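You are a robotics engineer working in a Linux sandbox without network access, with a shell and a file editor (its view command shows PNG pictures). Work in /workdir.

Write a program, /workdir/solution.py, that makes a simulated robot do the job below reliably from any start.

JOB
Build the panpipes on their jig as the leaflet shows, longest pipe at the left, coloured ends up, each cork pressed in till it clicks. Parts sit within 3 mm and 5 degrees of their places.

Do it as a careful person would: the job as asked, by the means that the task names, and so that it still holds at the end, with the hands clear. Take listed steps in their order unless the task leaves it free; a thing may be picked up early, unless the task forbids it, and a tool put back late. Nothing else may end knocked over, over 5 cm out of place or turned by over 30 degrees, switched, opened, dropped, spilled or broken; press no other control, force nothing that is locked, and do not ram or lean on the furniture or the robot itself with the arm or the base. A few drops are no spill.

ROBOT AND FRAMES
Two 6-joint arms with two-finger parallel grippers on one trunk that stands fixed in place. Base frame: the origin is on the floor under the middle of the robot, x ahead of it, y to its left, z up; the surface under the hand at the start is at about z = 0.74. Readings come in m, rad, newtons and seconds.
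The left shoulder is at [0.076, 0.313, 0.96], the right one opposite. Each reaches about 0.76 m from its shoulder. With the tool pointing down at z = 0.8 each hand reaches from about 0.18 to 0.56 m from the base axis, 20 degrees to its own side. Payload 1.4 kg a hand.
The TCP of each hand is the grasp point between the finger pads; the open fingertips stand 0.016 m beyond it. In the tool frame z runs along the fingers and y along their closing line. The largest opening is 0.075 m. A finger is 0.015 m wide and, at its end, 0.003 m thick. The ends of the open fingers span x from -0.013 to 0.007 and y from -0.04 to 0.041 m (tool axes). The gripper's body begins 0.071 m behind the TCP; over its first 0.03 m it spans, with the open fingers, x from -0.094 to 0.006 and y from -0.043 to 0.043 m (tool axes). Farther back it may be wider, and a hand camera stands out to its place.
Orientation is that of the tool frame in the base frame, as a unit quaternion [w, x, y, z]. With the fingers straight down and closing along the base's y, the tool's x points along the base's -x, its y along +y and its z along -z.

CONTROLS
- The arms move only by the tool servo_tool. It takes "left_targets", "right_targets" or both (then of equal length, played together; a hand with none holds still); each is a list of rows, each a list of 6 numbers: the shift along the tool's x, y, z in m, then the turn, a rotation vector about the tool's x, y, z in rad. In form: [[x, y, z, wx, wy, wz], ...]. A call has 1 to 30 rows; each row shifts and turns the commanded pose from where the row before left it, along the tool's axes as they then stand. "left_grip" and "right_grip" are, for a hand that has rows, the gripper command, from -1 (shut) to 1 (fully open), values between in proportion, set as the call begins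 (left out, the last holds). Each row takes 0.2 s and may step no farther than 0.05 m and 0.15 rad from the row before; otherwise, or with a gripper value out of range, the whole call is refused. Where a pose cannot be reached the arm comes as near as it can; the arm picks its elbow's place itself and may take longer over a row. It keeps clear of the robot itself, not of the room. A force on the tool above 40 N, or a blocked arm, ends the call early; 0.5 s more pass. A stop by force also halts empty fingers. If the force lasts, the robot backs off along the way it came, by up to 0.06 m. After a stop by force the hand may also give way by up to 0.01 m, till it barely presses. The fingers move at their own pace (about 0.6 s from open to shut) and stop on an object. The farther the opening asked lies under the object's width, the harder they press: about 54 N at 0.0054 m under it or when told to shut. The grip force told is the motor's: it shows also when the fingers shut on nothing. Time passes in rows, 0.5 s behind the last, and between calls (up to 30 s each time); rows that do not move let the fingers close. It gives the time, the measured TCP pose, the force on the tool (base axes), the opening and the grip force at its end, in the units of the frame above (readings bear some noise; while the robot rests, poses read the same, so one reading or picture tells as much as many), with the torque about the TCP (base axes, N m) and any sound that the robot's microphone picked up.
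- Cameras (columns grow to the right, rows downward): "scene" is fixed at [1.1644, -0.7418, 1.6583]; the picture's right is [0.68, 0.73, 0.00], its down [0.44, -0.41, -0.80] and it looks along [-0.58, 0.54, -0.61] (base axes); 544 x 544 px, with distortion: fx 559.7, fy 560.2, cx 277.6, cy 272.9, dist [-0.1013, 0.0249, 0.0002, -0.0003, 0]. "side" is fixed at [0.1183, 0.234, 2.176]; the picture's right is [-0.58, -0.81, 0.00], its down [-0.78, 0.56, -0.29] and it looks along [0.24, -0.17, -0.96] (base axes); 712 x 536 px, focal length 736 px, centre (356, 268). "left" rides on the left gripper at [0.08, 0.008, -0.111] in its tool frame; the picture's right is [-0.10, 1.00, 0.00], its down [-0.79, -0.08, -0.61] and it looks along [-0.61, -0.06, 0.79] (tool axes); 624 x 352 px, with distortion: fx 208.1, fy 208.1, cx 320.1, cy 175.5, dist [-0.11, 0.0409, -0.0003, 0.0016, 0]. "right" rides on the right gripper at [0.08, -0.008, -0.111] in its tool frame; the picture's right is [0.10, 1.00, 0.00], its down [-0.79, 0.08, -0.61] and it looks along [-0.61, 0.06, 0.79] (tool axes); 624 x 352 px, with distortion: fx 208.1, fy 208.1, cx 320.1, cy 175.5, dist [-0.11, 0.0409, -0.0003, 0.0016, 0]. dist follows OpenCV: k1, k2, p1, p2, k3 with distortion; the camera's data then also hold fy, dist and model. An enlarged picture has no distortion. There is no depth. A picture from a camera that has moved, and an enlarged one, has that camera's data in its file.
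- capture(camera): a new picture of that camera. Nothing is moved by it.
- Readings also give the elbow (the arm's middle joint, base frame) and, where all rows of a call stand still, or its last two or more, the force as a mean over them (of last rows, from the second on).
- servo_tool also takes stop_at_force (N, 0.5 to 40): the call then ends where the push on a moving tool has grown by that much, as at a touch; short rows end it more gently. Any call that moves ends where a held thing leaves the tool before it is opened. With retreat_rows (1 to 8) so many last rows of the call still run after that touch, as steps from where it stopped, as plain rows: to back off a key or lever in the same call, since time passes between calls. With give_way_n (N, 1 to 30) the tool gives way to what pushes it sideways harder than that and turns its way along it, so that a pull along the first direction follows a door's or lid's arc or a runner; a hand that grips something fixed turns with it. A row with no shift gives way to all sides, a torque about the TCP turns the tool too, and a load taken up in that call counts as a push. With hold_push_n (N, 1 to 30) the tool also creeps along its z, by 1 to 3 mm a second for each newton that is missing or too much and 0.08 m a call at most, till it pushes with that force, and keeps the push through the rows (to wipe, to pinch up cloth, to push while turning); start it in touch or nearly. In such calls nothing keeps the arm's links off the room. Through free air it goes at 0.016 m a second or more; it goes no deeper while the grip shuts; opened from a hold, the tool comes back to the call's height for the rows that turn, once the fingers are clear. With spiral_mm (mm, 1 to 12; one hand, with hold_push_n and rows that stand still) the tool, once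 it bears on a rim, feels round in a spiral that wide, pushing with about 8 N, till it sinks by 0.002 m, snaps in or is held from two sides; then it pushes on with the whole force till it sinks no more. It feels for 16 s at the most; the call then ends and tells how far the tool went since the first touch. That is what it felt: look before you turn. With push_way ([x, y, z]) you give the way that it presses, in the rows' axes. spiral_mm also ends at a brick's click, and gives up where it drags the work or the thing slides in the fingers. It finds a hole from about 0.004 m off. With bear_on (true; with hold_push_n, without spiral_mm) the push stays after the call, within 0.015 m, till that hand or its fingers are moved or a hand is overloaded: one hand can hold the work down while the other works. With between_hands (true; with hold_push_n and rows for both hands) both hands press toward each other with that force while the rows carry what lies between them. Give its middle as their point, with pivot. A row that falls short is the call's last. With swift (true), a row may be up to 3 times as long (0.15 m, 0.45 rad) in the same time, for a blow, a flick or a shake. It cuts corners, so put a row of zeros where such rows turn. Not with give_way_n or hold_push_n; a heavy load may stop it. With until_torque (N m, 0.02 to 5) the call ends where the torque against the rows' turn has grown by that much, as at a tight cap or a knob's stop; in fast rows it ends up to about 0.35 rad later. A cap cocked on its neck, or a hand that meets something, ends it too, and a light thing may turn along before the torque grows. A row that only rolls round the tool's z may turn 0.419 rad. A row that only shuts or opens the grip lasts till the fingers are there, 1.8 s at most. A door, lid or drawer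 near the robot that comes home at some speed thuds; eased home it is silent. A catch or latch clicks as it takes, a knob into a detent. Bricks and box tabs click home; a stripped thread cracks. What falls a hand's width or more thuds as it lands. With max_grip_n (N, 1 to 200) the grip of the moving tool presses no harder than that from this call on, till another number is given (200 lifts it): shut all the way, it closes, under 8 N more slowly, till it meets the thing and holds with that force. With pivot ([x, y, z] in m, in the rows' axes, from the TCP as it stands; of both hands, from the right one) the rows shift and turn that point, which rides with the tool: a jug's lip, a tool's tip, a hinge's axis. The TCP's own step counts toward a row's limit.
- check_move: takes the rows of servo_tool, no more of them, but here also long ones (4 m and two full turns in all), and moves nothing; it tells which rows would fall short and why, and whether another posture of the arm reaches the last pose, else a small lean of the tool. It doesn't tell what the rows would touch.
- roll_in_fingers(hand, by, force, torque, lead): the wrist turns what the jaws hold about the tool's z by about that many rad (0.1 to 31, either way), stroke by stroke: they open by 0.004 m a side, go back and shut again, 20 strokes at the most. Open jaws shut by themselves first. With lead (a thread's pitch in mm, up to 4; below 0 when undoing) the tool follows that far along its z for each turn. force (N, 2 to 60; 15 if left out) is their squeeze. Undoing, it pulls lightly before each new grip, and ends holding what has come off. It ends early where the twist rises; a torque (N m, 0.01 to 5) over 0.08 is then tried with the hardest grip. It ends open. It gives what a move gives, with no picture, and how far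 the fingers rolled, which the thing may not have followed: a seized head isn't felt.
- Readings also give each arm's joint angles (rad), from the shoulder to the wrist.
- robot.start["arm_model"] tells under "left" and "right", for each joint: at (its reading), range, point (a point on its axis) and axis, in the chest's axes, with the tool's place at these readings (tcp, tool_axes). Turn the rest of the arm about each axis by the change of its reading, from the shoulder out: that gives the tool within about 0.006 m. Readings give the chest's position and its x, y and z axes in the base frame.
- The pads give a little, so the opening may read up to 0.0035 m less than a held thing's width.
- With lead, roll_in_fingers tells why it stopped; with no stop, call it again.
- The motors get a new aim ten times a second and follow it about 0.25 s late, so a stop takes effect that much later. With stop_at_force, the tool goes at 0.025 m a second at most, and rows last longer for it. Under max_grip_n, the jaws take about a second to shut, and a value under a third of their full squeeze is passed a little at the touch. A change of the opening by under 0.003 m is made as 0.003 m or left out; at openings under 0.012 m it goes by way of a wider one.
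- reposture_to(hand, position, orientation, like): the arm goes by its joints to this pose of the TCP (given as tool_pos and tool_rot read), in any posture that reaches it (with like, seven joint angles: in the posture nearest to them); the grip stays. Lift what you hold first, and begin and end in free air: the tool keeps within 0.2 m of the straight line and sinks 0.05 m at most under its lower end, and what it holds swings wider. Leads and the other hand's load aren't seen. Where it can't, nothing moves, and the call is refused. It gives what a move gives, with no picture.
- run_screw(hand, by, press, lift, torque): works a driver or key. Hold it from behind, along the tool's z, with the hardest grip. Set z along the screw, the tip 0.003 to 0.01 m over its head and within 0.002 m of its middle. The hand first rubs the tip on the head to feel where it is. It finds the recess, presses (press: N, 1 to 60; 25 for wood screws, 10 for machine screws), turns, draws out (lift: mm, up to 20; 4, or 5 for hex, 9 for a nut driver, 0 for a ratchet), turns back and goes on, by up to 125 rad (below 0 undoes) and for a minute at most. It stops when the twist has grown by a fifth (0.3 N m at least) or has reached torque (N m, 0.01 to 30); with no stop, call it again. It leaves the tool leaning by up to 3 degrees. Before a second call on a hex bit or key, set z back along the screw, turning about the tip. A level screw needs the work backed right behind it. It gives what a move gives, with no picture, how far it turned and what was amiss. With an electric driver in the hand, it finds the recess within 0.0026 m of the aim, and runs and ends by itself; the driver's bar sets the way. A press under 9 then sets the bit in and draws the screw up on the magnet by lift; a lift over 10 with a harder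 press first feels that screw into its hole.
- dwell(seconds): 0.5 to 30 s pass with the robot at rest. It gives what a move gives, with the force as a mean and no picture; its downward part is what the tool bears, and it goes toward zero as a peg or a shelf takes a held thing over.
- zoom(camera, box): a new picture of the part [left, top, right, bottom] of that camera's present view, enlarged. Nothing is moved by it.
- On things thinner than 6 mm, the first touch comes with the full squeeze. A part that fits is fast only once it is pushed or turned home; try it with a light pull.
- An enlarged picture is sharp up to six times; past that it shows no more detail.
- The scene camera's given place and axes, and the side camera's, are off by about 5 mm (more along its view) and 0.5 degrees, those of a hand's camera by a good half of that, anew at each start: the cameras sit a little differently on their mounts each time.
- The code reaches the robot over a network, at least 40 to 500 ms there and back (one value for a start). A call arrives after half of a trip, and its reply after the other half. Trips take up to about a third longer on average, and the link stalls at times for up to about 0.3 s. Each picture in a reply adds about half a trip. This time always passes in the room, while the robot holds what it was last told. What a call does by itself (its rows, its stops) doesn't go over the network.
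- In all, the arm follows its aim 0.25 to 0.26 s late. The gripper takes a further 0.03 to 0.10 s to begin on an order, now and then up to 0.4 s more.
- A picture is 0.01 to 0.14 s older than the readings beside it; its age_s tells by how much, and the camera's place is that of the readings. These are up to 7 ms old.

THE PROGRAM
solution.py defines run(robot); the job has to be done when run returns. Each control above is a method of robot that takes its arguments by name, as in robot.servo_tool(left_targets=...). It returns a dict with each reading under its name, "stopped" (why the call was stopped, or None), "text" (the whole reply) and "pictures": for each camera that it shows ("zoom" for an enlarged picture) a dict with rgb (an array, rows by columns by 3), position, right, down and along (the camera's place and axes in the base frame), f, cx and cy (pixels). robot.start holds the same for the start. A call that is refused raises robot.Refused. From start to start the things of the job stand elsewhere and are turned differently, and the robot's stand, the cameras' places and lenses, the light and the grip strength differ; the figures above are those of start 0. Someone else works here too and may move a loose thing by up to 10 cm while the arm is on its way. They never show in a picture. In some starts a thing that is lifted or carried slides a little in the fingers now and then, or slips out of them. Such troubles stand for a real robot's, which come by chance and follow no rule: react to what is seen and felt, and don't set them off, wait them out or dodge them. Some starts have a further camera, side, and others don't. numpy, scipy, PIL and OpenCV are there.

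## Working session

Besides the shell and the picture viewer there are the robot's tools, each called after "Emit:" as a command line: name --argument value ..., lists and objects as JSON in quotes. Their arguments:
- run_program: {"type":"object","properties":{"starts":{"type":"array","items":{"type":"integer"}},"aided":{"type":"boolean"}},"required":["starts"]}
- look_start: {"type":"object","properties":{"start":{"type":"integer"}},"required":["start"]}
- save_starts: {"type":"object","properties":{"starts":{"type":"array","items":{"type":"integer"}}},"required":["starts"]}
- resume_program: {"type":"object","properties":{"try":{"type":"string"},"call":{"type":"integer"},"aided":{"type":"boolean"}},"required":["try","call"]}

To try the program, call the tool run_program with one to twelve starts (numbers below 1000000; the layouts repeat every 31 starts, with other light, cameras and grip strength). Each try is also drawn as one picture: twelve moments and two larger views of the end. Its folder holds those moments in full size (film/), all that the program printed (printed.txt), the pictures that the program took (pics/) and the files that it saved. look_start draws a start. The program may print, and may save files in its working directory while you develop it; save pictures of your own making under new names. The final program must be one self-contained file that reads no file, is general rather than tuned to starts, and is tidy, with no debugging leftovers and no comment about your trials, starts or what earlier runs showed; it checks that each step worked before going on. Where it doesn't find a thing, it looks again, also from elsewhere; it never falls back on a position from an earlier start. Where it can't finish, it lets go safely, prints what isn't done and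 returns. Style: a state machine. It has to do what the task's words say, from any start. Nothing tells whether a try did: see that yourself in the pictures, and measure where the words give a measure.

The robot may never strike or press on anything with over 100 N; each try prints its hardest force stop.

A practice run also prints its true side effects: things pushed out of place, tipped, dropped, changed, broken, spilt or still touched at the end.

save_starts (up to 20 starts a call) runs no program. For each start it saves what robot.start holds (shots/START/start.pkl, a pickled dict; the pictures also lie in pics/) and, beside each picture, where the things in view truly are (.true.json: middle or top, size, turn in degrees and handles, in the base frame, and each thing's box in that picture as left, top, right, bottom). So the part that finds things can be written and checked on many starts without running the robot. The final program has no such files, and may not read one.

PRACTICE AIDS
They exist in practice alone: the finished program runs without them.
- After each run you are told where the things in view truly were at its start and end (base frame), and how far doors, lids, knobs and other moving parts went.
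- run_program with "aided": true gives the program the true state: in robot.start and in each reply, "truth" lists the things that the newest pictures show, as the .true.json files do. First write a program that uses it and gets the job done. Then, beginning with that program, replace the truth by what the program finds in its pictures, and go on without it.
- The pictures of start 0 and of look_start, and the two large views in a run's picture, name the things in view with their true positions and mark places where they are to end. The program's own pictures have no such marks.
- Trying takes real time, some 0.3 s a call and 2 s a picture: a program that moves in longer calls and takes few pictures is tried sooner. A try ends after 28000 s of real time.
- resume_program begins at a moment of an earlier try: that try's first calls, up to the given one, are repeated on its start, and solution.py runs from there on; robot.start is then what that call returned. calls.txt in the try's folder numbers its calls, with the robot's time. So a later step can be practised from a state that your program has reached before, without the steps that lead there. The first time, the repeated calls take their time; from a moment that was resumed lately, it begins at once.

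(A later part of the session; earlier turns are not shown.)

```bash
cd /workdir; ls; ls src runs; wc -l src/*; cat src/10_math.py src/20_shape.py
```

```text
ba.py
dev.py
exp.py
jigm.py
kin.py
kinfit.py
mont.py
objm.py
ortho.py
pics
plantest.py
runs
shots
solution.py
src
start0
t.py
v
runs:
003_start0
004_start5
005_start0
006_start0
007_start0
007_start31
007_start62
008_start0
009_start1
009_start13
009_start22
009_start4

src:
10_math.py
20_shape.py
25_arm.py
30_things.py
40_vision.py
50_belief.py
60_planning.py
base0.py
  107 src/10_math.py
  153 src/20_shape.py
  102 src/25_arm.py
  110 src/30_things.py
  291 src/40_vision.py
  115 src/50_belief.py
  148 src/60_planning.py
   96 src/base0.py
 1122 total
import functools
import itertools

import cv2
import numpy as np
from scipy import linalg, ndimage
from scipy.spatial import ConvexHull
from scipy.spatial.transform import Rotation

MM = 0.001
DEG = np.pi / 180
EX, EY, EZ = np.eye(3)


# ---------------------------------------------------------------- rigid motions

def unit(v):
    v = np.asarray(v, float)
    return v / np.maximum(np.linalg.norm(v, axis=-1, keepdims=True), 1e-12)


def norm(v):
    return float(np.linalg.norm(v))


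def rot(vector):
    return cv2.Rodrigues(np.asarray(vector, float))[0]


def rot_vector(R):
    return Rotation.from_matrix(R).as_rotvec()


def rot_between(a, b):
    """The shortest rotation that takes direction a to direction b."""
    axis = np.cross(a, b)
    return rot(unit(axis) * np.arctan2(norm(axis), np.dot(a, b)))


def pose(R=np.eye(3), p=(0, 0, 0)):
    T = np.eye(4)
    T[:3, :3], T[:3, 3] = R, p
    return T


def spins(axis, angles):
    """Poses (..., 4, 4) that turn about one axis by each of the angles."""
    K, angles = np.zeros((4, 4)), np.asarray(angles, float)[..., None, None]
    K[:3, :3] = np.cross(np.eye(3), axis)
    return np.eye(4) + np.sin(angles) * K + (1 - np.cos(angles)) * (K @ K)


def flat_pose(x, y, z, yaw):
    return pose(rot(EZ * yaw), (x, y, z))


def shift(v):
    return pose(p=v)


def inv(T):
    return pose(T[:3, :3].T, -T[:3, :3].T @ T[:3, 3])


def apply(T, points):
    """Points moved by a pose; with a stack of poses, one set of points for each."""
    if T.ndim > 2:
        return points @ np.swapaxes(T[..., :3, :3], -1, -2) + T[..., None, :3, 3]
    return np.asarray(points, float) @ T[:3, :3].T + T[:3, 3]


def to_pose(step):
    """Pose of a six-vector: shift, then rotation vector."""
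    return pose(rot(step[3:]), step[:3])


def to_step(T):
    return np.r_[T[:3, 3], rot_vector(T[:3, :3])]


def blend(A, B, share):
    """The pose that lies this share of the straight way from A to B."""
    return pose(A[:3, :3] @ rot(share * rot_vector(A[:3, :3].T @ B[:3, :3])), A[:3, 3] + share * (B[:3, 3] - A[:3, 3]))


def adjoint(T):
    """Maps a small step from the frame T into the frame in which T is given."""
    R, p = T[:3, :3], T[:3, 3]
    return np.block([[R, np.cross(p, R.T).T], [np.zeros((3, 3)), R]])


def spread(shifts, turns):
    """Covariance of a step, from standard deviations in mm and degrees."""
    return np.diag(np.r_[np.ones(3) * shifts * MM, np.ones(3) * turns * DEG] ** 2)


def carry_spread(cov, T):
    A = adjoint(T)
    return A @ cov @ A.T


def yaw_of(v):
    return float(np.arctan2(v[1], v[0]))


def angle_between(a, b):
    return float(np.arctan2(norm(np.cross(a, b)), np.dot(a, b)))


# ---------------------------------------------------------------- shapes

PAINTED = 2


class Shape:
    """A rigid thing: convex solids, balls that fill it, and samples of the edges that show in pictures.

    Sizes are given in mm. An edge sample is a row of: centre, tangent, the normals of the two faces
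    that meet there, rounding radius, kind (+-1 for a cylinder's outline, or PAINTED), weight.
    tint weighs the logarithms of red, green and blue so that the thing stands out from the table by 1.
    """

    def __init__(self, step=2.5, tint=None):
        self.step, self.tint = step, tint
        self.edges = np.zeros((0, 15))
        self.planes, self.first_plane = np.zeros((0, 4)), []
        self.solids = np.zeros((0, 7))
        self.balls = np.zeros((0, 4))
        self.low, self.high = np.full(3, np.inf), np.full(3, -np.inf)

    def _add_edges(self, centres, tangents, n1, n2, radius=0.0, kind=0, weight=1.0):
        if weight > 0:
            n = len(centres)
            vectors = [np.broadcast_to(v, (n, 3)) for v in (centres * MM, tangents, n1, n2)]
            rows = np.hstack(vectors + [np.tile([radius * MM, kind, weight], (n, 1))])
            self.edges = np.vstack([self.edges, rows])

    def line(self, a, b, n1, n2, **how):
        a, b = np.asarray(a, float), np.asarray(b, float)
        n = max(1, int(norm(b - a) / self.step + 0.37))
        self._add_edges(a + np.outer((np.arange(n) + 0.5) / n, b - a), unit(b - a), n1, n2, **how)

    def print_on(self, corners, normal, weight=1.0):
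        """A convex patch of another colour on a face."""
        corners = np.asarray(corners, float)
        for a, b in zip(corners, np.roll(corners, -1, 0)):
            inward = unit(np.cross(normal, b - a))
            inward *= np.sign(inward @ (corners.mean(0) - a))
            self.line(a, b, normal, inward, kind=PAINTED, weight=weight)

    def hull(self, corners):
        corners = np.asarray(corners, float) * MM
        planes = ConvexHull(corners).equations
        planes = planes[np.unique(planes.round(5), axis=0, return_index=True)[1]]
        self.first_plane.append(len(self.planes))
        self.planes = np.vstack([self.planes, planes])
        self.low, self.high = np.minimum(self.low, corners.min(0)), np.maximum(self.high, corners.max(0))
        return self

    def box_edges(self, low, high, rounding, weight=(1, 1, 1), foot=0.4, hollow=False):
        """The edges of an upright box, or of the hollow of a sleeve; weight is by the edges' direction.

        The bottom edges, which lie in shade, count by the factor foot.
        """
        middle, half = (low + high) / 2, (high - low) / 2
        flip = np.array([-1, -1, 1]) if hollow else np.ones(3)
        inner = half - rounding * flip
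        for k, s, t in itertools.product(range(2 if hollow else 3), (-1, 1), (-1, 1)):
            along, n1, n2 = np.eye(3)[k], s * np.eye(3)[k - 1], t * np.eye(3)[k - 2]
            centre = middle + (n1 + n2) * inner
            self.line(centre - along * (half - rounding), centre + along * (half - rounding), n1 * flip, n2 * flip,
                      radius=rounding, weight=weight[k] * (foot if min(n1[2], n2[2]) < 0 else 1))

    def box(self, low, high, rounding=0.0, weight=1.0, foot=0.4):
        low, high = np.minimum(low, high).astype(float), np.maximum(low, high).astype(float)
        middle, half = (low + high) / 2, (high - low) / 2
        self.box_edges(low, high, rounding, [weight] * 3, foot)
        self.solids = np.vstack([self.solids, np.r_[middle, half, 0] * MM])
        return self.hull(middle + np.array(list(itertools.product((-1, 1), repeat=3))) * (half - 0.3 * rounding))

    def circle(self, x, y, z, r, n1=(0, 1), n2=(0, 1), weight=1.0):
        """A level circle; the faces' normals are given as (outward, upward)."""
        n = max(8, int(2 * np.pi * r / self.step + 0.37))
        turn = (np.arange(n) + 0.5) * 2 * np.pi / n
        out = np.c_[np.cos(turn), np.sin(turn), np.zeros(n)]
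        self._add_edges(np.array([x, y, z]) + r * out, np.cross(EZ, out),
                        out * n1[0] + EZ * n1[1], out * n2[0] + EZ * n2[1], weight=weight)

    def round(self, x, y, r, low, high, chamfer=(0.0, 0.0), weight=1.0, ends=(1.0, 1.0)):
        """An upright cylinder with chamfers at its bottom and top; ends weighs the edges there."""
        for side in (-1, 1):
            self.line((x, y, low + chamfer[0]), (x, y, high - chamfer[1]), EZ, EZ, radius=r, kind=side, weight=weight)
        rings = []
        for z, c, up, w in zip((low, high), chamfer, (-1, 1), ends):
            slope = unit([1, up]) if c else (0, up)
            self.circle(x, y, z - up * c, r, (1, 0), slope, weight * w)
            if c:
                self.circle(x, y, z, r - c, slope, (0, up), weight * w)
            rings.append((z - up * c / 2, r - 0.1))
        self.solids = np.vstack([self.solids, np.array([x, y, (low + high) / 2, 0, 0, (high - low) / 2, r]) * MM])
        turn = np.arange(16) * np.pi / 8
        return self.hull([(x + q * np.cos(a), y + q * np.sin(a), z) for z, q in rings for a in turn])

    def fill(self, low, high, radius, gap):
        """Balls that stand for a box (or a line) in clearance checks."""
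        axes = [np.linspace(a, b, int(np.ceil(abs(b - a) / gap)) + 1) for a, b in zip(low, high)]
        centres = np.array(list(itertools.product(*axes)))
        self.balls = np.vstack([self.balls, np.c_[centres, np.full(len(centres), radius)] * MM])
        return self

    def corners(self):
        return np.array(list(itertools.product(*zip(self.low, self.high))))

    def outline(self, eye):
        """Edge points, tangents, outward directions (zero at creases), weights and which of them can show."""
        e = self.edges
        centre, tangent, n1, n2 = e[:, 0:3], e[:, 3:6], e[:, 6:9], e[:, 9:12]
        radius, kind, weight = e[:, 12:13], e[:, 13:14], e[:, 14]
        view = unit(eye - centre)
        facing = (n1 * view).sum(1)
        front1, front2 = facing > 0, (n2 * view).sum(1) > 0
        across, bisector = unit(np.cross(tangent, view)), unit(n1 + n2)
        tube, painted = np.abs(kind[:, 0]) == 1, kind[:, 0] == PAINTED
        rim = ~painted & (tube | (front1 != front2))
        outward = across * np.where(tube[:, None], kind, np.sign((across * bisector).sum(1, keepdims=True)))
        points = centre + radius * np.where(rim[:, None], outward, bisector)
        crease = (kind[:, 0] == 0) & front1 & front2 & (radius[:, 0] < 1.3 * MM)
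        weight = weight * np.where(painted, np.clip(3 * facing - 0.5, 0, 1), np.where(rim, 1, 0.35))
        outward = np.where(painted[:, None], n2, outward * rim[:, None])
        return points, tangent, outward, weight, rim | crease | (painted & (weight > 0))

    def hides(self, points, eye, margin):
        """Which points the solids, grown by margin, hide from the eye."""
        normals, offsets = self.planes[:, :3], self.planes[:, 3] - margin
        at_point, at_eye = points @ normals.T + offsets, eye @ normals.T + offsets
        cut = at_point / np.where(at_point == at_eye, 1e-12, at_point - at_eye)
        enter = np.maximum.reduceat(np.where(at_point > 0, np.where(at_eye > 0, 2, cut), 0), self.first_plane, 1)
        leave = np.minimum.reduceat(np.where((at_point <= 0) & (at_eye > 0), cut, 1), self.first_plane, 1)
        return (enter < leave).any(1)

    def distance(self, points):
        """Each point's distance from the boxes and cylinders; negative inside."""
        beyond = np.abs(points[:, None] - self.solids[:, :3]) - self.solids[:, 3:6]
        x, y, z = beyond[..., 0], beyond[..., 1], beyond[..., 2]
        level = np.hypot(np.maximum(x, 0), np.maximum(y, 0)) + np.minimum(np.maximum(x, y), 0) - self.solids[:, 6]
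        return (np.hypot(np.maximum(level, 0), np.maximum(z, 0)) + np.minimum(np.maximum(level, z), 0)).min(1)


def hidden(points, eye, bodies, margin=0.0):
    """Which points one of the bodies (shape, pose) hides from the eye."""
    result = np.zeros(len(points), bool)
    rays = points - eye
    for shape, T in bodies:
        middle = apply(T, (shape.low + shape.high) / 2) - eye
        nearest = rays * np.clip(rays @ middle / (rays * rays).sum(1), 0, 1)[:, None]
        near = ~result & (np.linalg.norm(nearest - middle, axis=1) < norm(shape.high - shape.low) / 2 + 3 * MM)
        if near.any():
            back = inv(T)
            result[near] = shape.hides(apply(back, points[near]), apply(back, eye), margin)
    return result
```

```bash
cd /workdir; cat src/25_arm.py src/30_things.py
```

```text
# ---------------------------------------------------------------- the arms' geometry

HANDS = ("left", "right")
SIDE = {"left": 1, "right": -1}
UPPER_ARM, FOREARM, WRIST_LINK, SHOULDER_STEP = 0.264, np.array([0.245, 0, 0.06]), 0.074, 0.02
WRIST_TO_TCP = np.array([0.044, 0, 0.1663])
TOOL_AHEAD = np.array([[0, 0, 1.0], [0, 1, 0], [-1, 0, 0]])
TOOL_DOWN = np.diag([-1.0, 1, -1])
JOINT_LOW = np.array([-1.7, -0.9, 0.30, -1.535, -1.535, -2.059])
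JOINT_HIGH = np.array([1.7, 2.059, 2.85, 1.535, 1.535, 2.059])
JOINT_AXES = np.array([EZ, EY, EY, EY, EZ, EX])


def arm_base(hand):
    return np.array([0.06, 0.3 * SIDE[hand], 0.96])


def link_poses(hand, q):
    """The frames of the six joints and of the tool, for joint angles (..., 6) in this file's own signs."""
    offsets = (arm_base(hand), EX * SHOULDER_STEP, EZ * UPPER_ARM, FOREARM, EX * WRIST_LINK, np.zeros(3))
    angles = np.moveaxis(q - np.array([0, 0, np.pi / 2, 0, 0, 0]), -1, 0)
    T, frames = np.eye(4), []
    for offset, axis, angle in zip(offsets, JOINT_AXES, angles):
        T = T @ shift(offset) @ spins(axis, angle)
        frames.append(T)
    return frames + [T @ pose(TOOL_AHEAD, TOOL_AHEAD @ WRIST_TO_TCP)]


def joint_angles(hand, T):
    """Joint angles for tool poses (..., 4, 4), and how far (rad) each lies inside the joints' ranges."""
    R = T[..., :3, :3]
    wrist = T[..., :3, 3] - R @ WRIST_TO_TCP - arm_base(hand)
    swing = np.arctan2(wrist[..., 1], wrist[..., 0])
    M = R @ TOOL_AHEAD.T
    c, s = np.cos(swing)[..., None], np.sin(swing)[..., None]
    out, across = c * M[..., 0, :] + s * M[..., 1, :], c * M[..., 1, :] - s * M[..., 0, :]
    pitch = np.arctan2(-M[..., 2, 0], out[..., 0])
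    r = np.hypot(wrist[..., 0], wrist[..., 1]) - SHOULDER_STEP - WRIST_LINK * np.cos(pitch)
    z = wrist[..., 2] + WRIST_LINK * np.sin(pitch)
    forearm = norm(FOREARM)
    cosine = (r * r + z * z - UPPER_ARM ** 2 - forearm ** 2) / (2 * UPPER_ARM * forearm)
    bend = np.arccos(np.clip(cosine, -1, 1))
    shoulder = np.arctan2(r, z) - np.arctan2(forearm * np.sin(bend), UPPER_ARM + forearm * np.cos(bend))
    elbow = bend + np.arctan2(FOREARM[2], FOREARM[0])
    q = np.stack([swing, shoulder, elbow, pitch - shoulder - elbow + np.pi / 2,
                  np.arcsin(np.clip(across[..., 0], -1, 1)), np.arctan2(-across[..., 2], across[..., 1])], -1)
    room = np.minimum(q - JOINT_LOW, JOINT_HIGH - q) * [1, 1, 0.6, 1, 1, 1]
    return q, room.min(-1) - 5 * np.maximum(cosine - 1, 0)


def tool_rotation(heading, tilt=0.0, lean=0.0):
    """Fingers down, the camera looking along heading; tilt swings the fingers that way, lean sideways."""
    return rot(EZ * heading) @ rot(EX * lean) @ rot(-EY * tilt) @ TOOL_DOWN


TIP, FINGER_FRONT, FINGER_BACK = 16.0, 6.5, -5.8
# Cuts through a finger: z, how far back it reaches in x, and its inner and outer face in y.
FINGER_CUTS = ((TIP, FINGER_BACK, 0.0, 2.9), (-10.9, -31.3, 0.9, 7.6), (-34.0, -56.0, 2.9, 17.2), (-59.0, -92.0, 4.0, 28.0))


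@functools.lru_cache(maxsize=64)
def hand_shape(gap):
    """The gripper with its fingers gap mm apart, in the tool frame."""
    s = Shape(1.5)
    slope = unit([-1, 0, 1])
    for e in (-1, 1):
        cuts = [np.array([(x, e * (gap / 2 + y), z) for x in (FINGER_FRONT, back) for y in (inner, outer)])
                for z, back, inner, outer in FINGER_CUTS]
        for near, far in zip(cuts, cuts[1:]):
            s.hull(np.vstack([near, far]))
        for near, far in zip(cuts[:2], cuts[1:3]):
            s.line(near[1], far[1], EX, unit([0, e, 0.3]))
            s.line(near[0], far[0], EX, -e * EY, weight=0.3)
            s.line(near[2], far[2], -e * EY, slope, weight=0.6)
        s.line(cuts[0][0], cuts[0][1], EX, EZ, weight=4)
        s.line(cuts[0][0], cuts[0][2], -e * EY, EZ)
        heights, backs, inners, outers = np.array(FINGER_CUTS[::-1]).T
        for z in (14.4, 11, 7, 2, -4, -11, -20, -31, -46):
            back, inner, outer = (np.interp(z, heights, v) for v in (backs, inners, outers))
            r, y = (outer - inner) / 2, e * (gap / 2 + (inner + outer) / 2)
            s.fill((back + 1.2 * r, y, z), (FINGER_FRONT - r, y, z), r, 2.3 * r)
        s.fill((-82, e * (gap / 2 + 18), -60), (-4, e * (gap / 2 + 18), -60), 12, 20)
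    s.box((-94, -46, -100), (6, 46, -62), weight=0).fill((-79, -31, -80), (-9, 31, -80), 18, 31)
    s.round(-44, 0, 32, -200, -100, weight=0).fill((-44, 0, -120), (-44, 0, -180), 35, 30)
    return s


def make_links():
    """Rough bodies of the upper arm, the forearm and the wrist, by the number of their joint."""
    upper = Shape().box((-35, -42, -30), (35, 42, 295), weight=0).fill((0, 0, 60), (0, 0, 264), 48, 52)
    fore = Shape().box((-30, -40, 15), (275, 40, 92), weight=0).fill((20, 0, 52), (245, 0, 52), 46, 45)
    wrist = Shape().box((-32, -40, -32), (108, 40, 92), weight=0).fill((0, 0, 5), (74, 0, 55), 44, 74)
    return {1: upper, 2: fore, 3: wrist}


LINKS = make_links()
CAMERA_STALK = Shape().box((-15, -14, -128), (96, 14, -100), weight=0)
CAMERA_STALK.fill((0, 0, -116), (60, 0, -116), 10, 15).fill((82, -6, -114), (82, 6, -114), 18, 12)
HAND_BULK = Shape().box((-94, -66, -200), (8, 66, -45), weight=0).box((-50, -48, -45), (8, 48, TIP), weight=0)
TRUNK = Shape().box((-150, -420, 700), (175, 420, 870), weight=0).round(0, 0, 45, 870, 2000, weight=0)


# ---------------------------------------------------------------- the things of the job (mm)

TABLE = 0.74
YELLOW, RED, BLUE = (-8.0, 16.0, -8.0), (3.0, -4.8, 1.8), (-2.8, 0.0, 2.8)
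PITCH = 21.0
JIG_TOP, SEAT_TOP, LIP_TOP, PEG_TOP, POST_TOP = 20.0, 30.0, 33.4, 50.0, 62.0
BAND_LENGTH, BAND_WIDTH, BAND_HEIGHT, BAND_WALL, TAB_HEIGHT = 174.0, 27.0, 16.0, 3.0, 7.0
PIPE_LENGTHS = (172, 154, 138, 117, 105, 90, 81, 73)
PIPE_RADIUS, BORE = 9.0, 6.45
CORK_HEAD, CORK_STEM = 13.0, 9.0
STAND_TOP, STAND_PEG, BLOCK_TOP = 12.0, 30.0, 18.0
LEAFLET_LEAN = 30 * DEG
STAND_PEGS = ((52, 0), (52, -52), (52, 52), (0, 52), (0, -52), (-52, 0), (-52, -52), (-52, 52))
BLOCK_HOLES = [(x, y) for x in (-47, 0, 47) for y in (-47, 0, 47) if x or y]


def peg_offset(k):
    """Where peg k (0 is the leftmost) stands along the jig, in mm."""
    return (3.5 - k) * PITCH


def make_jig():
    s = Shape()
    s.box((-34.7, -124, 0), (34.7, 124, JIG_TOP), 2.5, foot=0.15)
    for k in range(8):
        s.round(0, peg_offset(k), 6, JIG_TOP, PEG_TOP, (0, 2), ends=(0.4, 1))
    for e in (-1, 1):
        s.box((-20, e * 83.4, JIG_TOP), (20, e * 108, SEAT_TOP), 1)
        s.box((-20, e * 87.5, SEAT_TOP), (20, e * 92.5, LIP_TOP), 0.7, weight=0.3)
        for f in (-1, 1):
            s.box((f * 14, e * 83.5, SEAT_TOP), (f * 20, e * 87.5, LIP_TOP), 0.7, weight=0.3)
        s.round(0, e * 100, 4.95, SEAT_TOP, POST_TOP, (0, 1), ends=(0.2, 1))
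        s.box((-10, e * 124, 0), (10, e * 145, 2), weight=0).round(0, e * 135, 4.5, 2, 5, weight=0)
        s.print_on([(-35.1, e * y, z) for y, z in ((49.8, 4.1), (100.2, 4.1), (100.2, 15.7), (49.8, 15.7))], -EX, 1.4)
    return s


def make_band(tint, tabs):
    """A band, about its middle, with its length along y."""
    s = Shape(2.5, tint)
    w, l, h, t = BAND_WIDTH / 2, BAND_LENGTH / 2, BAND_HEIGHT / 2, BAND_WALL
    outer, inner = np.array([w, l, h]), np.array([w - t, l - t, h])
    s.box_edges(-outer, outer, 0.8, (3, 1, 3), 0.7)
    s.box_edges(-inner, inner, 0.8, (3, 0.8, 3), 0.7, hollow=True)
    for e in (-1, 1):
        s.box((e * (w - t), -l, -h), (e * w, l, h), 0.8, weight=0).box((-w, e * (l - t), -h), (w, e * l, h), 0.8, weight=0)
        s.fill((e * (w - 4), 4 - l, -4), (e * (w - 4), l - 4, 4), 4, 14)
        if tabs:
            s.box((-7, e * (l - 2), -h), (7, e * 107, TAB_HEIGHT - h), 0.8, weight=1.5, foot=0.7)
            s.fill((-3.5, e * 94, 3.5 - h), (3.5, e * 103.5, 3.5 - h), 3.5, 10)
        x = e * (w + 0.25)
        for z in (-5.5, 5.5):
            s.print_on([(x, -83.5, z - 0.8), (x, 83.5, z - 0.8), (x, 83.5, z + 0.8), (x, -83.5, z + 0.8)], e * EX, 0.3)
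        for y in np.arange(-7, 8) * 11.14:
            s.print_on([(x, y - 4.9, 0), (x, y, 4.2), (x, y + 4.9, 0), (x, y, -4.2)], e * EX, 0.5)
    return s


def make_pipe(length):
    """A pipe, about its bottom end, with its coloured ring near the top."""
    s = Shape(2.0, YELLOW)
    s.round(0, 0, PIPE_RADIUS, 0, length, weight=0.6, ends=(2.5, 3))
    s.circle(0, 0, length, BORE, weight=4)
    s.circle(0, 0, 0, BORE, (0, -1), (0, -1), weight=4)
    for below in (4.8, 12.8):
        s.circle(0, 0, length - below, PIPE_RADIUS, (1, 0), (1, 0), weight=4)
    return s.fill((0, 0, 6), (0, 0, length - 6), PIPE_RADIUS, 9)


def make_cork():
    """A cork, about the underside of its head, with the stem downward."""
    s = Shape(1.2, YELLOW)
    s.round(0, 0, PIPE_RADIUS, 0, CORK_HEAD, (0.8, 0.8)).round(0, 0, 6, -CORK_STEM, 0, (0.8, 0), ends=(1, 0.3))
    return s.fill((0, 0, 6.5), (0, 0, 6.5), 9, 1).fill((0, 0, -4), (0, 0, -4), 6, 1)


def make_stand(pipes=()):
    """The stand with these pipes on it, as one shape."""
    s = Shape(3.0, YELLOW if pipes else None).box((-67, -67, 0), (67, 67, STAND_TOP), 2, weight=0.5, foot=0.3)
    for k, (x, y) in enumerate(STAND_PEGS):
        if k not in pipes:
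            s.round(x, y, 6, STAND_TOP, STAND_TOP + STAND_PEG, weight=0)
            continue
        top = STAND_TOP + PIPE_LENGTHS[k]
        s.round(x, y, PIPE_RADIUS, STAND_TOP, top, ends=(0.3, 1.5)).fill((x, y, 40), (x, y, top - 25), 9, 60)
        s.circle(x, y, top, BORE, weight=3)
        for below in (4.8, 12.8):
            s.circle(x, y, top - below, PIPE_RADIUS, (1, 0), (1, 0), weight=3)
    return s


def make_leaflet():
    """The sheet on its easel, about the middle of its lower edge; it leans back by LEAFLET_LEAN."""
    s = Shape(6.0, BLUE).box((0, -210, 0), (3, 210, 297))
    return s.fill((0, -170, 25), (0, 170, 25), 5, 50)


def make_block():
    s = Shape().box((-65, -65, 0), (65, 65, BLOCK_TOP), 0.3, foot=0.3)
    for x, y in BLOCK_HOLES:
        s.circle(x, y, BLOCK_TOP, 6.6, weight=4)
    return s


JIG, STAND, BLOCK, LEAFLET, CORK = make_jig(), make_stand(), make_block(), make_leaflet(), make_cork()
PLAIN_BAND, STRAP_BAND = make_band(RED, False), make_band(BLUE, True)
PIPES = [make_pipe(length) for length in PIPE_LENGTHS]
```

```bash
cd /workdir; cat src/40_vision.py src/50_belief.py
```

```text
# ---------------------------------------------------------------- pictures and edge fitting

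CLEAR_EDGE = 0.035


class View:
    """A picture with its camera; blinds are the robot's own bodies (shape, pose in the camera's frame)."""

    def __init__(self, picture):
        self.rgb = np.asarray(picture["rgb"])
        axes = np.array([picture["right"], picture["down"], picture["along"]], float).T
        self.pose = pose(Rotation.from_matrix(axes).as_matrix(), picture["position"])
        self.f, self.fy = picture["f"], picture.get("fy", picture["f"])
        self.centre = np.array([picture["cx"], picture["cy"]]) - 0.5
        self.lens = picture.get("dist")
        self.size = np.array(self.rgb.shape[1::-1])
        self.blinds = []
        self._cache = {}

    def _cached(self, key, make):
        if key not in self._cache:
            self._cache[key] = make()
        return self._cache[key]

    def to_pixels(self, local):
        """Pixels of points given in the camera's frame."""
        depth = np.maximum(local[..., 2], 1e-3)
        x, y = local[..., 0] / depth, local[..., 1] / depth
        if self.lens is not None:
            k1, k2, p1, p2, k3 = self.lens
            r2 = np.minimum(x * x + y * y, 4.0)
            gain = 1 + r2 * (k1 + r2 * (k2 + r2 * k3))
            x, y = (x * gain + 2 * p1 * x * y + p2 * (r2 + 2 * x * x),
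                    y * gain + 2 * p2 * x * y + p1 * (r2 + 2 * y * y))
        return np.stack([x * self.f, y * self.fy], -1) + self.centre

    def project(self, points):
        return self.to_pixels(apply(inv(self.pose), points))

    def inside(self, pixels, border=3):
        return ((pixels > border) & (pixels < self.size - 1 - border)).all(-1)

    def covered(self, points, others=()):
        """Which points the robot or one of the other bodies hides."""
        eye = self.pose[:3, 3]
        return (hidden(points, eye, [(s, self.pose @ X) for s, X in self.blinds], 1.2 * MM)
                | hidden(points, eye, others, -0.2 * MM))

    def tinted(self, tint):
        """Per pixel: how strongly it has the tint."""
        def make():
            logs = np.log(cv2.GaussianBlur(self.rgb.astype(np.float32), (0, 0), 0.8) + 12)
            return logs @ np.float32(tint)
        return self._cached(("tinted", tint), make)

    def stands_out(self, tint):
        """Per pixel, from 0 to 1: how far it stands out from the table by the tint."""
        def make():
            image = self.tinted(tint)
            return np.clip(image - ndimage.median_filter(image[::12, ::12], 17).repeat(12, 0).repeat(12, 1)
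                           [:image.shape[0], :image.shape[1]] - 0.4, 0, 1)
        return self._cached(("stands out", tint), make)

    def gradients(self):
        """Gradients of brightness, yellowness and warmth, relative to the light round about."""
        def make():
            image = cv2.GaussianBlur(self.rgb.astype(np.float32), (0, 0), 0.6)
            light = cv2.GaussianBlur(image, (0, 0), 7) + 15
            mix = np.float32([[1 / 3, 1 / 3, 1 / 3], [-1.1, 2.2, -1.1], [0.6, 0, -0.6]])
            return [cv2.transform(cv2.Scharr(image, cv2.CV_32F, dx, 1 - dx) / (32 * light), mix) for dx in (1, 0)]
        return self._cached("gradients", make)

    def edge_strength(self, pixels, normals):
        """How strongly an edge with the given normal shows at each pixel."""
        gx, gy = (sample(g, pixels) for g in self.gradients())
        nx, ny = normals[:, None, None, 0], normals[:, None, None, 1]
        across = ((gx * nx + gy * ny) ** 2).sum(-1)
        along = ((gx * ny - gy * nx) ** 2).sum(-1)
        return np.sqrt(across) * (across / (across + along + 1e-9)) ** 2

    def edge_maps(self, blur, tint):
        """How near each pixel is to a clear edge: 8 maps by its normal, then 16 for edges where the tint ends."""
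        def spread_out(strength):
            disc = cv2.getStructuringElement(cv2.MORPH_ELLIPSE, (2 * blur + 1, 2 * blur + 1))
            near = cv2.GaussianBlur(cv2.dilate(strength, disc), (0, 0), 0.5 * blur + 0.3)
            return near - 0.7 * cv2.blur(near, (25, 25))

        def directed():
            gx, gy = (cv2.GaussianBlur(g, (0, 0), 0.6) for g in self.gradients())
            xx, xy, yy = (gx * gx).sum(-1), (gx * gy).sum(-1), (gy * gy).sum(-1)
            total = xx + yy + 1e-9
            clear = total / (total + CLEAR_EDGE ** 2)
            return [clear * ((c * c * xx + 2 * c * s * xy + s * s * yy) / total) ** 5 for c, s in COMPASS[:8]]

        def make():
            plain = self._cached("directed", directed)
            maps = list(self._cached(("plain", blur), lambda: [spread_out(m) for m in plain]))
            if tint:
                image = cv2.GaussianBlur(self.tinted(tint), (0, 0), 0.8)
                fx, fy = (cv2.Scharr(image, cv2.CV_32F, dx, 1 - dx) / -9 for dx in (1, 0))
                maps += [spread_out(plain[k % 8] * np.clip(c * fx + s * fy, 0.15, 1)) for k, (c, s) in enumerate(COMPASS)]
            return np.array(maps)
        return self._cached(("maps", blur, tint), make)


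COMPASS = np.float32([(np.cos(a), np.sin(a)) for a in np.arange(16) * np.pi / 8])


def sample(image, pixels):
    return cv2.remap(image, pixels.astype(np.float32), None, cv2.INTER_LINEAR, borderMode=cv2.BORDER_REPLICATE)


class Outline:
    """The visible edge samples of a shape in one view, with their pixel motion per step of its pose."""

    def __init__(self, view, shape, T, others=(), border=3, limit=900):
        eye = view.pose[:3, 3]
        points, tangents, outward, weights, keep = shape.outline(apply(inv(T), eye))
        keep = np.flatnonzero(keep & view.inside(view.project(apply(T, points)), border))
        keep = keep[np.linspace(0, len(keep) - 1, min(len(keep), limit)).astype(int)]
        self.in_frame = float(weights[keep].sum())
        keep = keep[~hidden(apply(T, points[keep]), eye, [(shape, T)], -0.25 * MM)]
        keep = keep[~view.covered(apply(T, points[keep]), others)]
        self.view, self.tint, self.index, self.points = view, shape.tint, keep, points[keep]
        world = apply(T, self.points)
        self.pixels = view.project(world)
        moves = np.stack([view.project(world + 1e-5 * axis) - self.pixels for axis in T[:3, :3].T], -1) / 1e-5
        along, out = ((moves @ v[keep][..., None])[..., 0] for v in (tangents, outward))
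        normals = unit(along[:, ::-1] * [1, -1])
        self.normals = normals * np.where((normals * out).sum(1) < 0, -1, 1)[:, None]
        scale = view.f / np.linalg.norm(world - eye, axis=1)
        self.weights = weights[keep] * np.minimum(1, 1.5 * np.linalg.norm(along, axis=1) / scale)
        self.moves = np.concatenate([moves, np.cross(self.points[:, None], moves)], -1)
        self.slopes = (self.normals[:, None] @ self.moves)[:, 0]
        self.rim = outward[keep].any(1)
        self.signed = self.rim & (shape.tint is not None)
        if self.signed.any():
            beside = apply(T, self.points + 0.7 * MM * outward[keep])
            alike = [(shape, T)] + [(s, X) for s, X in others if s.tint == shape.tint]
            backed = hidden(beside + 0.2 * unit(beside - eye), eye, alike) & (shape.edges[keep, 13] != PAINTED)
            self.signed &= ~backed
            self.weights = self.weights * np.where(backed, 0.5, 1)

    def peaks(self, reach):
        """Offsets along each normal, and the strength of the edge crests found there."""
        offsets = np.arange(-reach - 2, reach + 2.1, 0.5)
        pixels = self.pixels[:, None] + offsets[:, None] * self.normals[:, None]
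        tracks = [pixels + k * self.normals[:, None, ::-1] * [1, -1] for k in (-1.2, 0, 1.2)]
        strength = sum(self.view.edge_strength(track, self.normals) for track in tracks) / 3
        before, here, after = strength[:, 2:-6], strength[:, 4:-4], strength[:, 6:-2]
        crest = (here > strength[:, 3:-5]) & (here >= strength[:, 5:-3])
        fine = np.clip(0.5 * (before - after) / np.minimum(before - 2 * here + after, -1e-9), -0.5, 0.5)
        clear = crest * here ** 2 / (here ** 2 + CLEAR_EDGE ** 2)
        if self.tint:
            tint = sum(sample(self.view.tinted(self.tint), track) for track in tracks) / 3
            clear = clear * np.where(self.signed[:, None], np.clip(1.3 * (tint[:, :-8] - tint[:, 8:]), 0.15, 1), 1)
        return offsets[4:-4] + fine, clear

    def rate(self, pixels, blur):
        """For trial positions (trials, samples, 2) of the samples: the weighted sum of their nearness to edges."""
        at = (pixels + 0.5).astype(int)
        compass = np.round(np.arctan2(self.normals[:, 1], self.normals[:, 0]) * 8 / np.pi).astype(int)
        x, y = (np.clip(at[..., k], 0, self.view.size[k] - 1) for k in (0, 1))
        near = self.view.edge_maps(blur, self.tint)[np.where(self.signed, 8 + compass % 16, compass % 8), y, x]
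        return (near * (x == at[..., 0]) * (y == at[..., 1])) @ self.weights


class Fit:
    """A fitted pose, its covariance, the share of the outline found on edges, and how much was in view."""

    def __init__(self, T, cov, share=0.0, seen=0.0):
        self.pose, self.cov, self.share, self.seen = T, cov, share, seen


def match_edges(offsets, strength, expected, width):
    """Soft choice among the crests on each normal: (offset, confidence)."""
    votes = strength * np.exp(-0.5 * ((offsets - expected[:, None]) / width) ** 2)
    total = votes.sum(1)
    return (votes * offsets).sum(1) / (total + 1e-9), total / (total + 0.2)


def refine(shape, T, views, cov, others=(), anchor=None, widths=(2.5, 1.5, 0.9)):
    """Pull a shape's outline onto the nearest edges; cov is the uncertainty of the pose anchor.

    A seventh unknown lets the whole outline swell or shrink a little, as blur and shading make it do.
    """
    anchor = T if anchor is None else anchor
    stiffness = np.linalg.inv(linalg.block_diag(cov, 0.4 ** 2))
    for width in widths:
        outlines = [o for o in (Outline(v, shape, T, others) for v in views) if len(o.index)]
        if sum(len(o.index) for o in outlines) < 8:
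            return Fit(anchor, cov)
        offsets, strength = (np.vstack(x) for x in zip(*[o.peaks(int(3 * width) + 1) for o in outlines]))
        slopes = np.vstack([np.c_[o.slopes, o.rim] for o in outlines])
        weights = np.concatenate([o.weights for o in outlines])
        trust = weights * min(0.5, 40 / weights.sum()) / (0.6 * width) ** 2
        drift, step = np.r_[to_step(inv(anchor) @ T), 0], np.zeros(7)
        for _ in range(8):
            found, sure = match_edges(offsets, strength, slopes @ step, width)
            information = slopes.T @ (slopes * (trust * sure)[:, None]) + stiffness
            step = np.linalg.solve(information, slopes.T @ (trust * sure * found) - stiffness @ drift)
        T = T @ to_pose(step[:6])
    on_edge = (strength * np.exp(-0.5 * (offsets - (slopes @ step)[:, None]) ** 2)).max(1)
    share = float(weights @ np.minimum(1, on_edge * 1.5) / weights.sum())
    return Fit(T, np.linalg.inv(information)[:6, :6], share, float(weights.sum()))


def best_apart(places, values, count, apart):
    """Indices of the highest values whose places lie apart from each other."""
    chosen = []
    for k in np.argsort(-values)[:3000]:
        if not chosen or np.linalg.norm(places[chosen] - places[k], axis=1).min() > apart:
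            chosen.append(k)
            if len(chosen) == count:
                break
    return np.array(chosen, int)


def search(shape, T, views, cov, others=(), tries=3):
    """Find a shape anywhere within the uncertainty cov of its pose T, then refine it."""
    rng = np.random.default_rng(0)
    outlines = [o for o in (Outline(v, shape, T, others, border=-25, limit=260) for v in views) if len(o.index)]
    if sum(len(o.index) for o in outlines) < 8:
        return Fit(T, cov)
    root = np.linalg.cholesky(cov)
    motion = np.vstack([o.slopes for o in outlines]) @ root
    pixels, axes = np.linalg.eigh(motion.T @ motion / len(motion))
    pixels, root = np.sqrt(np.maximum(pixels, 1e-6)), root @ axes

    def score(samples, blur):
        steps = samples @ root.T
        total = sum(o.rate(o.pixels + np.tensordot(steps, o.moves, (1, 2)), blur) for o in outlines)
        return total / sum(o.weights.sum() for o in outlines) - 0.002 * (samples ** 2).sum(1)

    samples = rng.normal(size=(int(np.clip(np.prod(1 + pixels / 1.5) * 6, 100, 8000)), 6)) * 1.15
    samples[0] = 0
    samples = samples[best_apart(samples * pixels, score(samples, 3), min(24, len(samples) // 20), 3.0)]
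    for blur, stride in ((3, 4.0), (3, 3.0), (3, 2.0), (1, 1.5), (1, 1.0), (1, 0.6)):
        moved = samples[:, None] + rng.normal(size=(len(samples), 60, 6)) * np.minimum(0.6, stride / pixels)
        moved[:, 0] = samples
        values = score(moved.reshape(-1, 6), blur).reshape(len(samples), -1)
        samples, values = moved[np.arange(len(samples)), values.argmax(1)], values.max(1)
    fits = [refine(shape, T @ to_pose(root @ samples[k]), views, cov, others, anchor=T)
            for k in best_apart(samples * pixels, values, tries, 2.0)
            if values[k] >= values.max() - 0.2 * abs(values.max())]
    return max(fits, key=lambda fit: fit.share)


def sweep(shape, stances, views, region, step, count, others=(), tile=0.1):
    """The likeliest poses of a shape that rests in one of the stances, anywhere in a region (x0, x1, y0, y1)."""
    x, y = np.meshgrid(np.arange(region[0], region[1], step), np.arange(region[2], region[3], step))
    grid = np.c_[x.ravel(), y.ravel(), np.zeros(x.size)]
    tiles = np.floor((grid[:, :2] - grid[0, :2]) / tile) @ (1, 1000)
    core = shape.balls[np.linspace(0, len(shape.balls) - 1, min(len(shape.balls), 9)).astype(int), :3]
    shown = [unexplained(v, shape.tint, others) for v in views] if shape.tint else []
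    found = []
    for stance in stances:
        colour = np.zeros(len(grid))
        for view, image in zip(views, shown):
            colour += sample(image, view.project(grid[:, None] + apply(stance, core))).mean(1) / len(views)
        likely = colour > max(0.2, np.sort(colour)[-min(len(colour), 150 * count)]) if shown else colour == 0
        for key in np.unique(tiles[likely]):
            index = np.flatnonzero(likely & (tiles == key))
            middle = grid[index].mean(0)
            total, weight = 0.0, 1e-9
            for view in views:
                o = Outline(view, shape, shift(middle) @ stance, others, limit=110)
                total = total + o.rate(view.project(grid[index, None] + apply(stance, o.points)), 3)
                weight += o.weights.sum() + 0.15 * o.in_frame + 2
            values = total / weight + 0.2 * colour[index]
            found += [(values[k], shift(grid[index[k]]) @ stance) for k in np.argsort(-values)[:25]]
    if not found:
        return []
    poses = np.array([T for _, T in found])
    middles = apply(poses, (shape.low + shape.high)[None] / 2)[:, 0]
    return list(poses[best_apart(middles, np.array([value for value, _ in found]), count, 3 * step)])


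def unexplained(view, tint, others):
    """Where the view shows the tint, apart from where the known bodies of that tint are."""
    image = view.stands_out(tint).copy()
    for shape, T in others:
        if shape.tint == tint or shape.tint is None and tint == YELLOW:
            for centre, half, radius in zip(shape.solids[:, :3], shape.solids[:, 3:6], shape.solids[:, 6]):
                if shape.tint or radius or shape is not BLOCK:
                    corners = centre + (half + [radius, radius, 0]) * list(itertools.product((-1, 1), repeat=3))
                    pixels = np.clip(view.project(apply(T, corners)), -5000, 5000).astype(np.int32)
                    cv2.fillConvexPoly(image, cv2.convexHull(pixels), 0.0)
    return image


# ---------------------------------------------------------------- what is believed about the world

class Frame:
    """An estimated pose, given in its parent's frame."""

    def __init__(self, parent=None, local=None):
        self.parent, self.local, self.index = parent, local, None

    @property
    def pose(self):
        return self.parent.pose @ self.local if self.parent else self.local

    def slopes(self):
        return np.eye(6)

    def correct(self, change):
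        self.local = self.local @ to_pose(change)


class Chain(Frame):
    """An arm's joints, whose true angles differ from the read ones by an offset and by sag under weight."""

    DOUBT = np.diag(np.r_[1.0, 1.0, 1.0, 2.5, 2.5, 2.0, 0.0, 0.2, 0.3, 0.7, 0.7, 0.0] + 0.01) ** 2 * DEG ** 2
    MASSES = ((1, (0, 0, 0.13), 1.4), (2, (0.12, 0, 0.05), 1.0), (3, (0.07, 0, 0.04), 0.45),
              (4, (0.03, 0, 0), 0.4), (5, (0.08, 0, 0), 0.75))

    def __init__(self, hand):
        super().__init__()
        self.hand, self.errors = hand, np.zeros(12)

    def loads(self, q):
        """The torque of the arm's weight on each joint."""
        frames = link_poses(self.hand, q)
        return np.array([sum(np.cross(apply(frames[i], at) - frames[j][:3, 3], -9.81 * mass * EZ)
                             for i, at, mass in self.MASSES if i >= j) @ (frames[j][:3, :3] @ JOINT_AXES[j])
                         for j in range(6)])

    def bias(self, q):
        return self.errors[:6] + self.errors[6:] * self.loads(q)

    def read(self, T):
        self.read_q = joint_angles(self.hand, T)[0]
        self.correct(np.zeros(12))

    def slopes(self):
        frames = link_poses(self.hand, self.q)
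        axes = np.array([adjoint(inv(frames[6]) @ F)[:, 3:] @ axis for F, axis in zip(frames, JOINT_AXES)]).T
        return np.hstack([axes, axes * self.loads(self.read_q)])

    def correct(self, change):
        self.errors += change
        self.q = self.read_q + self.bias(self.read_q)
        self.local = link_poses(self.hand, self.q)[6]


class Belief:
    """The joint uncertainty of all frames: a Kalman filter over their small errors."""

    def __init__(self):
        self.cov, self.frames = np.zeros((0, 0)), []

    def restart(self, frame, cov):
        """Give a frame this uncertainty, independent of all else."""
        if frame.index is None:
            frame.index = slice(len(self.cov), len(self.cov) + len(cov))
            self.cov = np.pad(self.cov, (0, len(cov)))
            self.frames.append(frame)
        self.loosen(frame, cov, keep=0.0)

    def loosen(self, frame, cov, keep=1.0):
        self.cov[frame.index] *= keep
        self.cov[:, frame.index] *= keep
        self.cov[frame.index, frame.index] += cov

    def slopes(self, frame):
        result, carry = np.zeros((6, len(self.cov))), np.eye(6)
        while frame:
            result[:, frame.index] += carry @ frame.slopes()
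            carry, frame = carry @ adjoint(inv(frame.local)), frame.parent
        return result

    def relation(self, frame, other):
        """How one frame's pose, as seen from another, depends on the errors; and its covariance."""
        slopes = self.slopes(frame) - adjoint(inv(frame.pose) @ other.pose) @ self.slopes(other)
        return slopes, slopes @ self.cov @ slopes.T

    def absorb(self, slopes, before, step, after):
        """Take in that a relation has moved by step, and that its covariance has shrunk from before to after."""
        gain = self.cov @ slopes.T @ np.linalg.inv(before)
        change = gain @ step
        self.cov -= gain @ (before - after) @ gain.T
        self.cov = (self.cov + self.cov.T) / 2
        for frame in self.frames:
            frame.correct(change[frame.index])


class Thing(Frame):
    """Something on the table. It is known while its local pose is not None."""

    def __init__(self, name, shape):
        super().__init__()
        self.name, self.shape, self.placed = name, shape, False

    @property
    def known(self):
        return self.local is not None and (not isinstance(self.parent, Thing) or self.parent.known)

    @property
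    def middle(self):
        return apply(self.pose, (self.shape.low + self.shape.high) / 2)

    def corners(self):
        return apply(self.pose, self.shape.corners())
```

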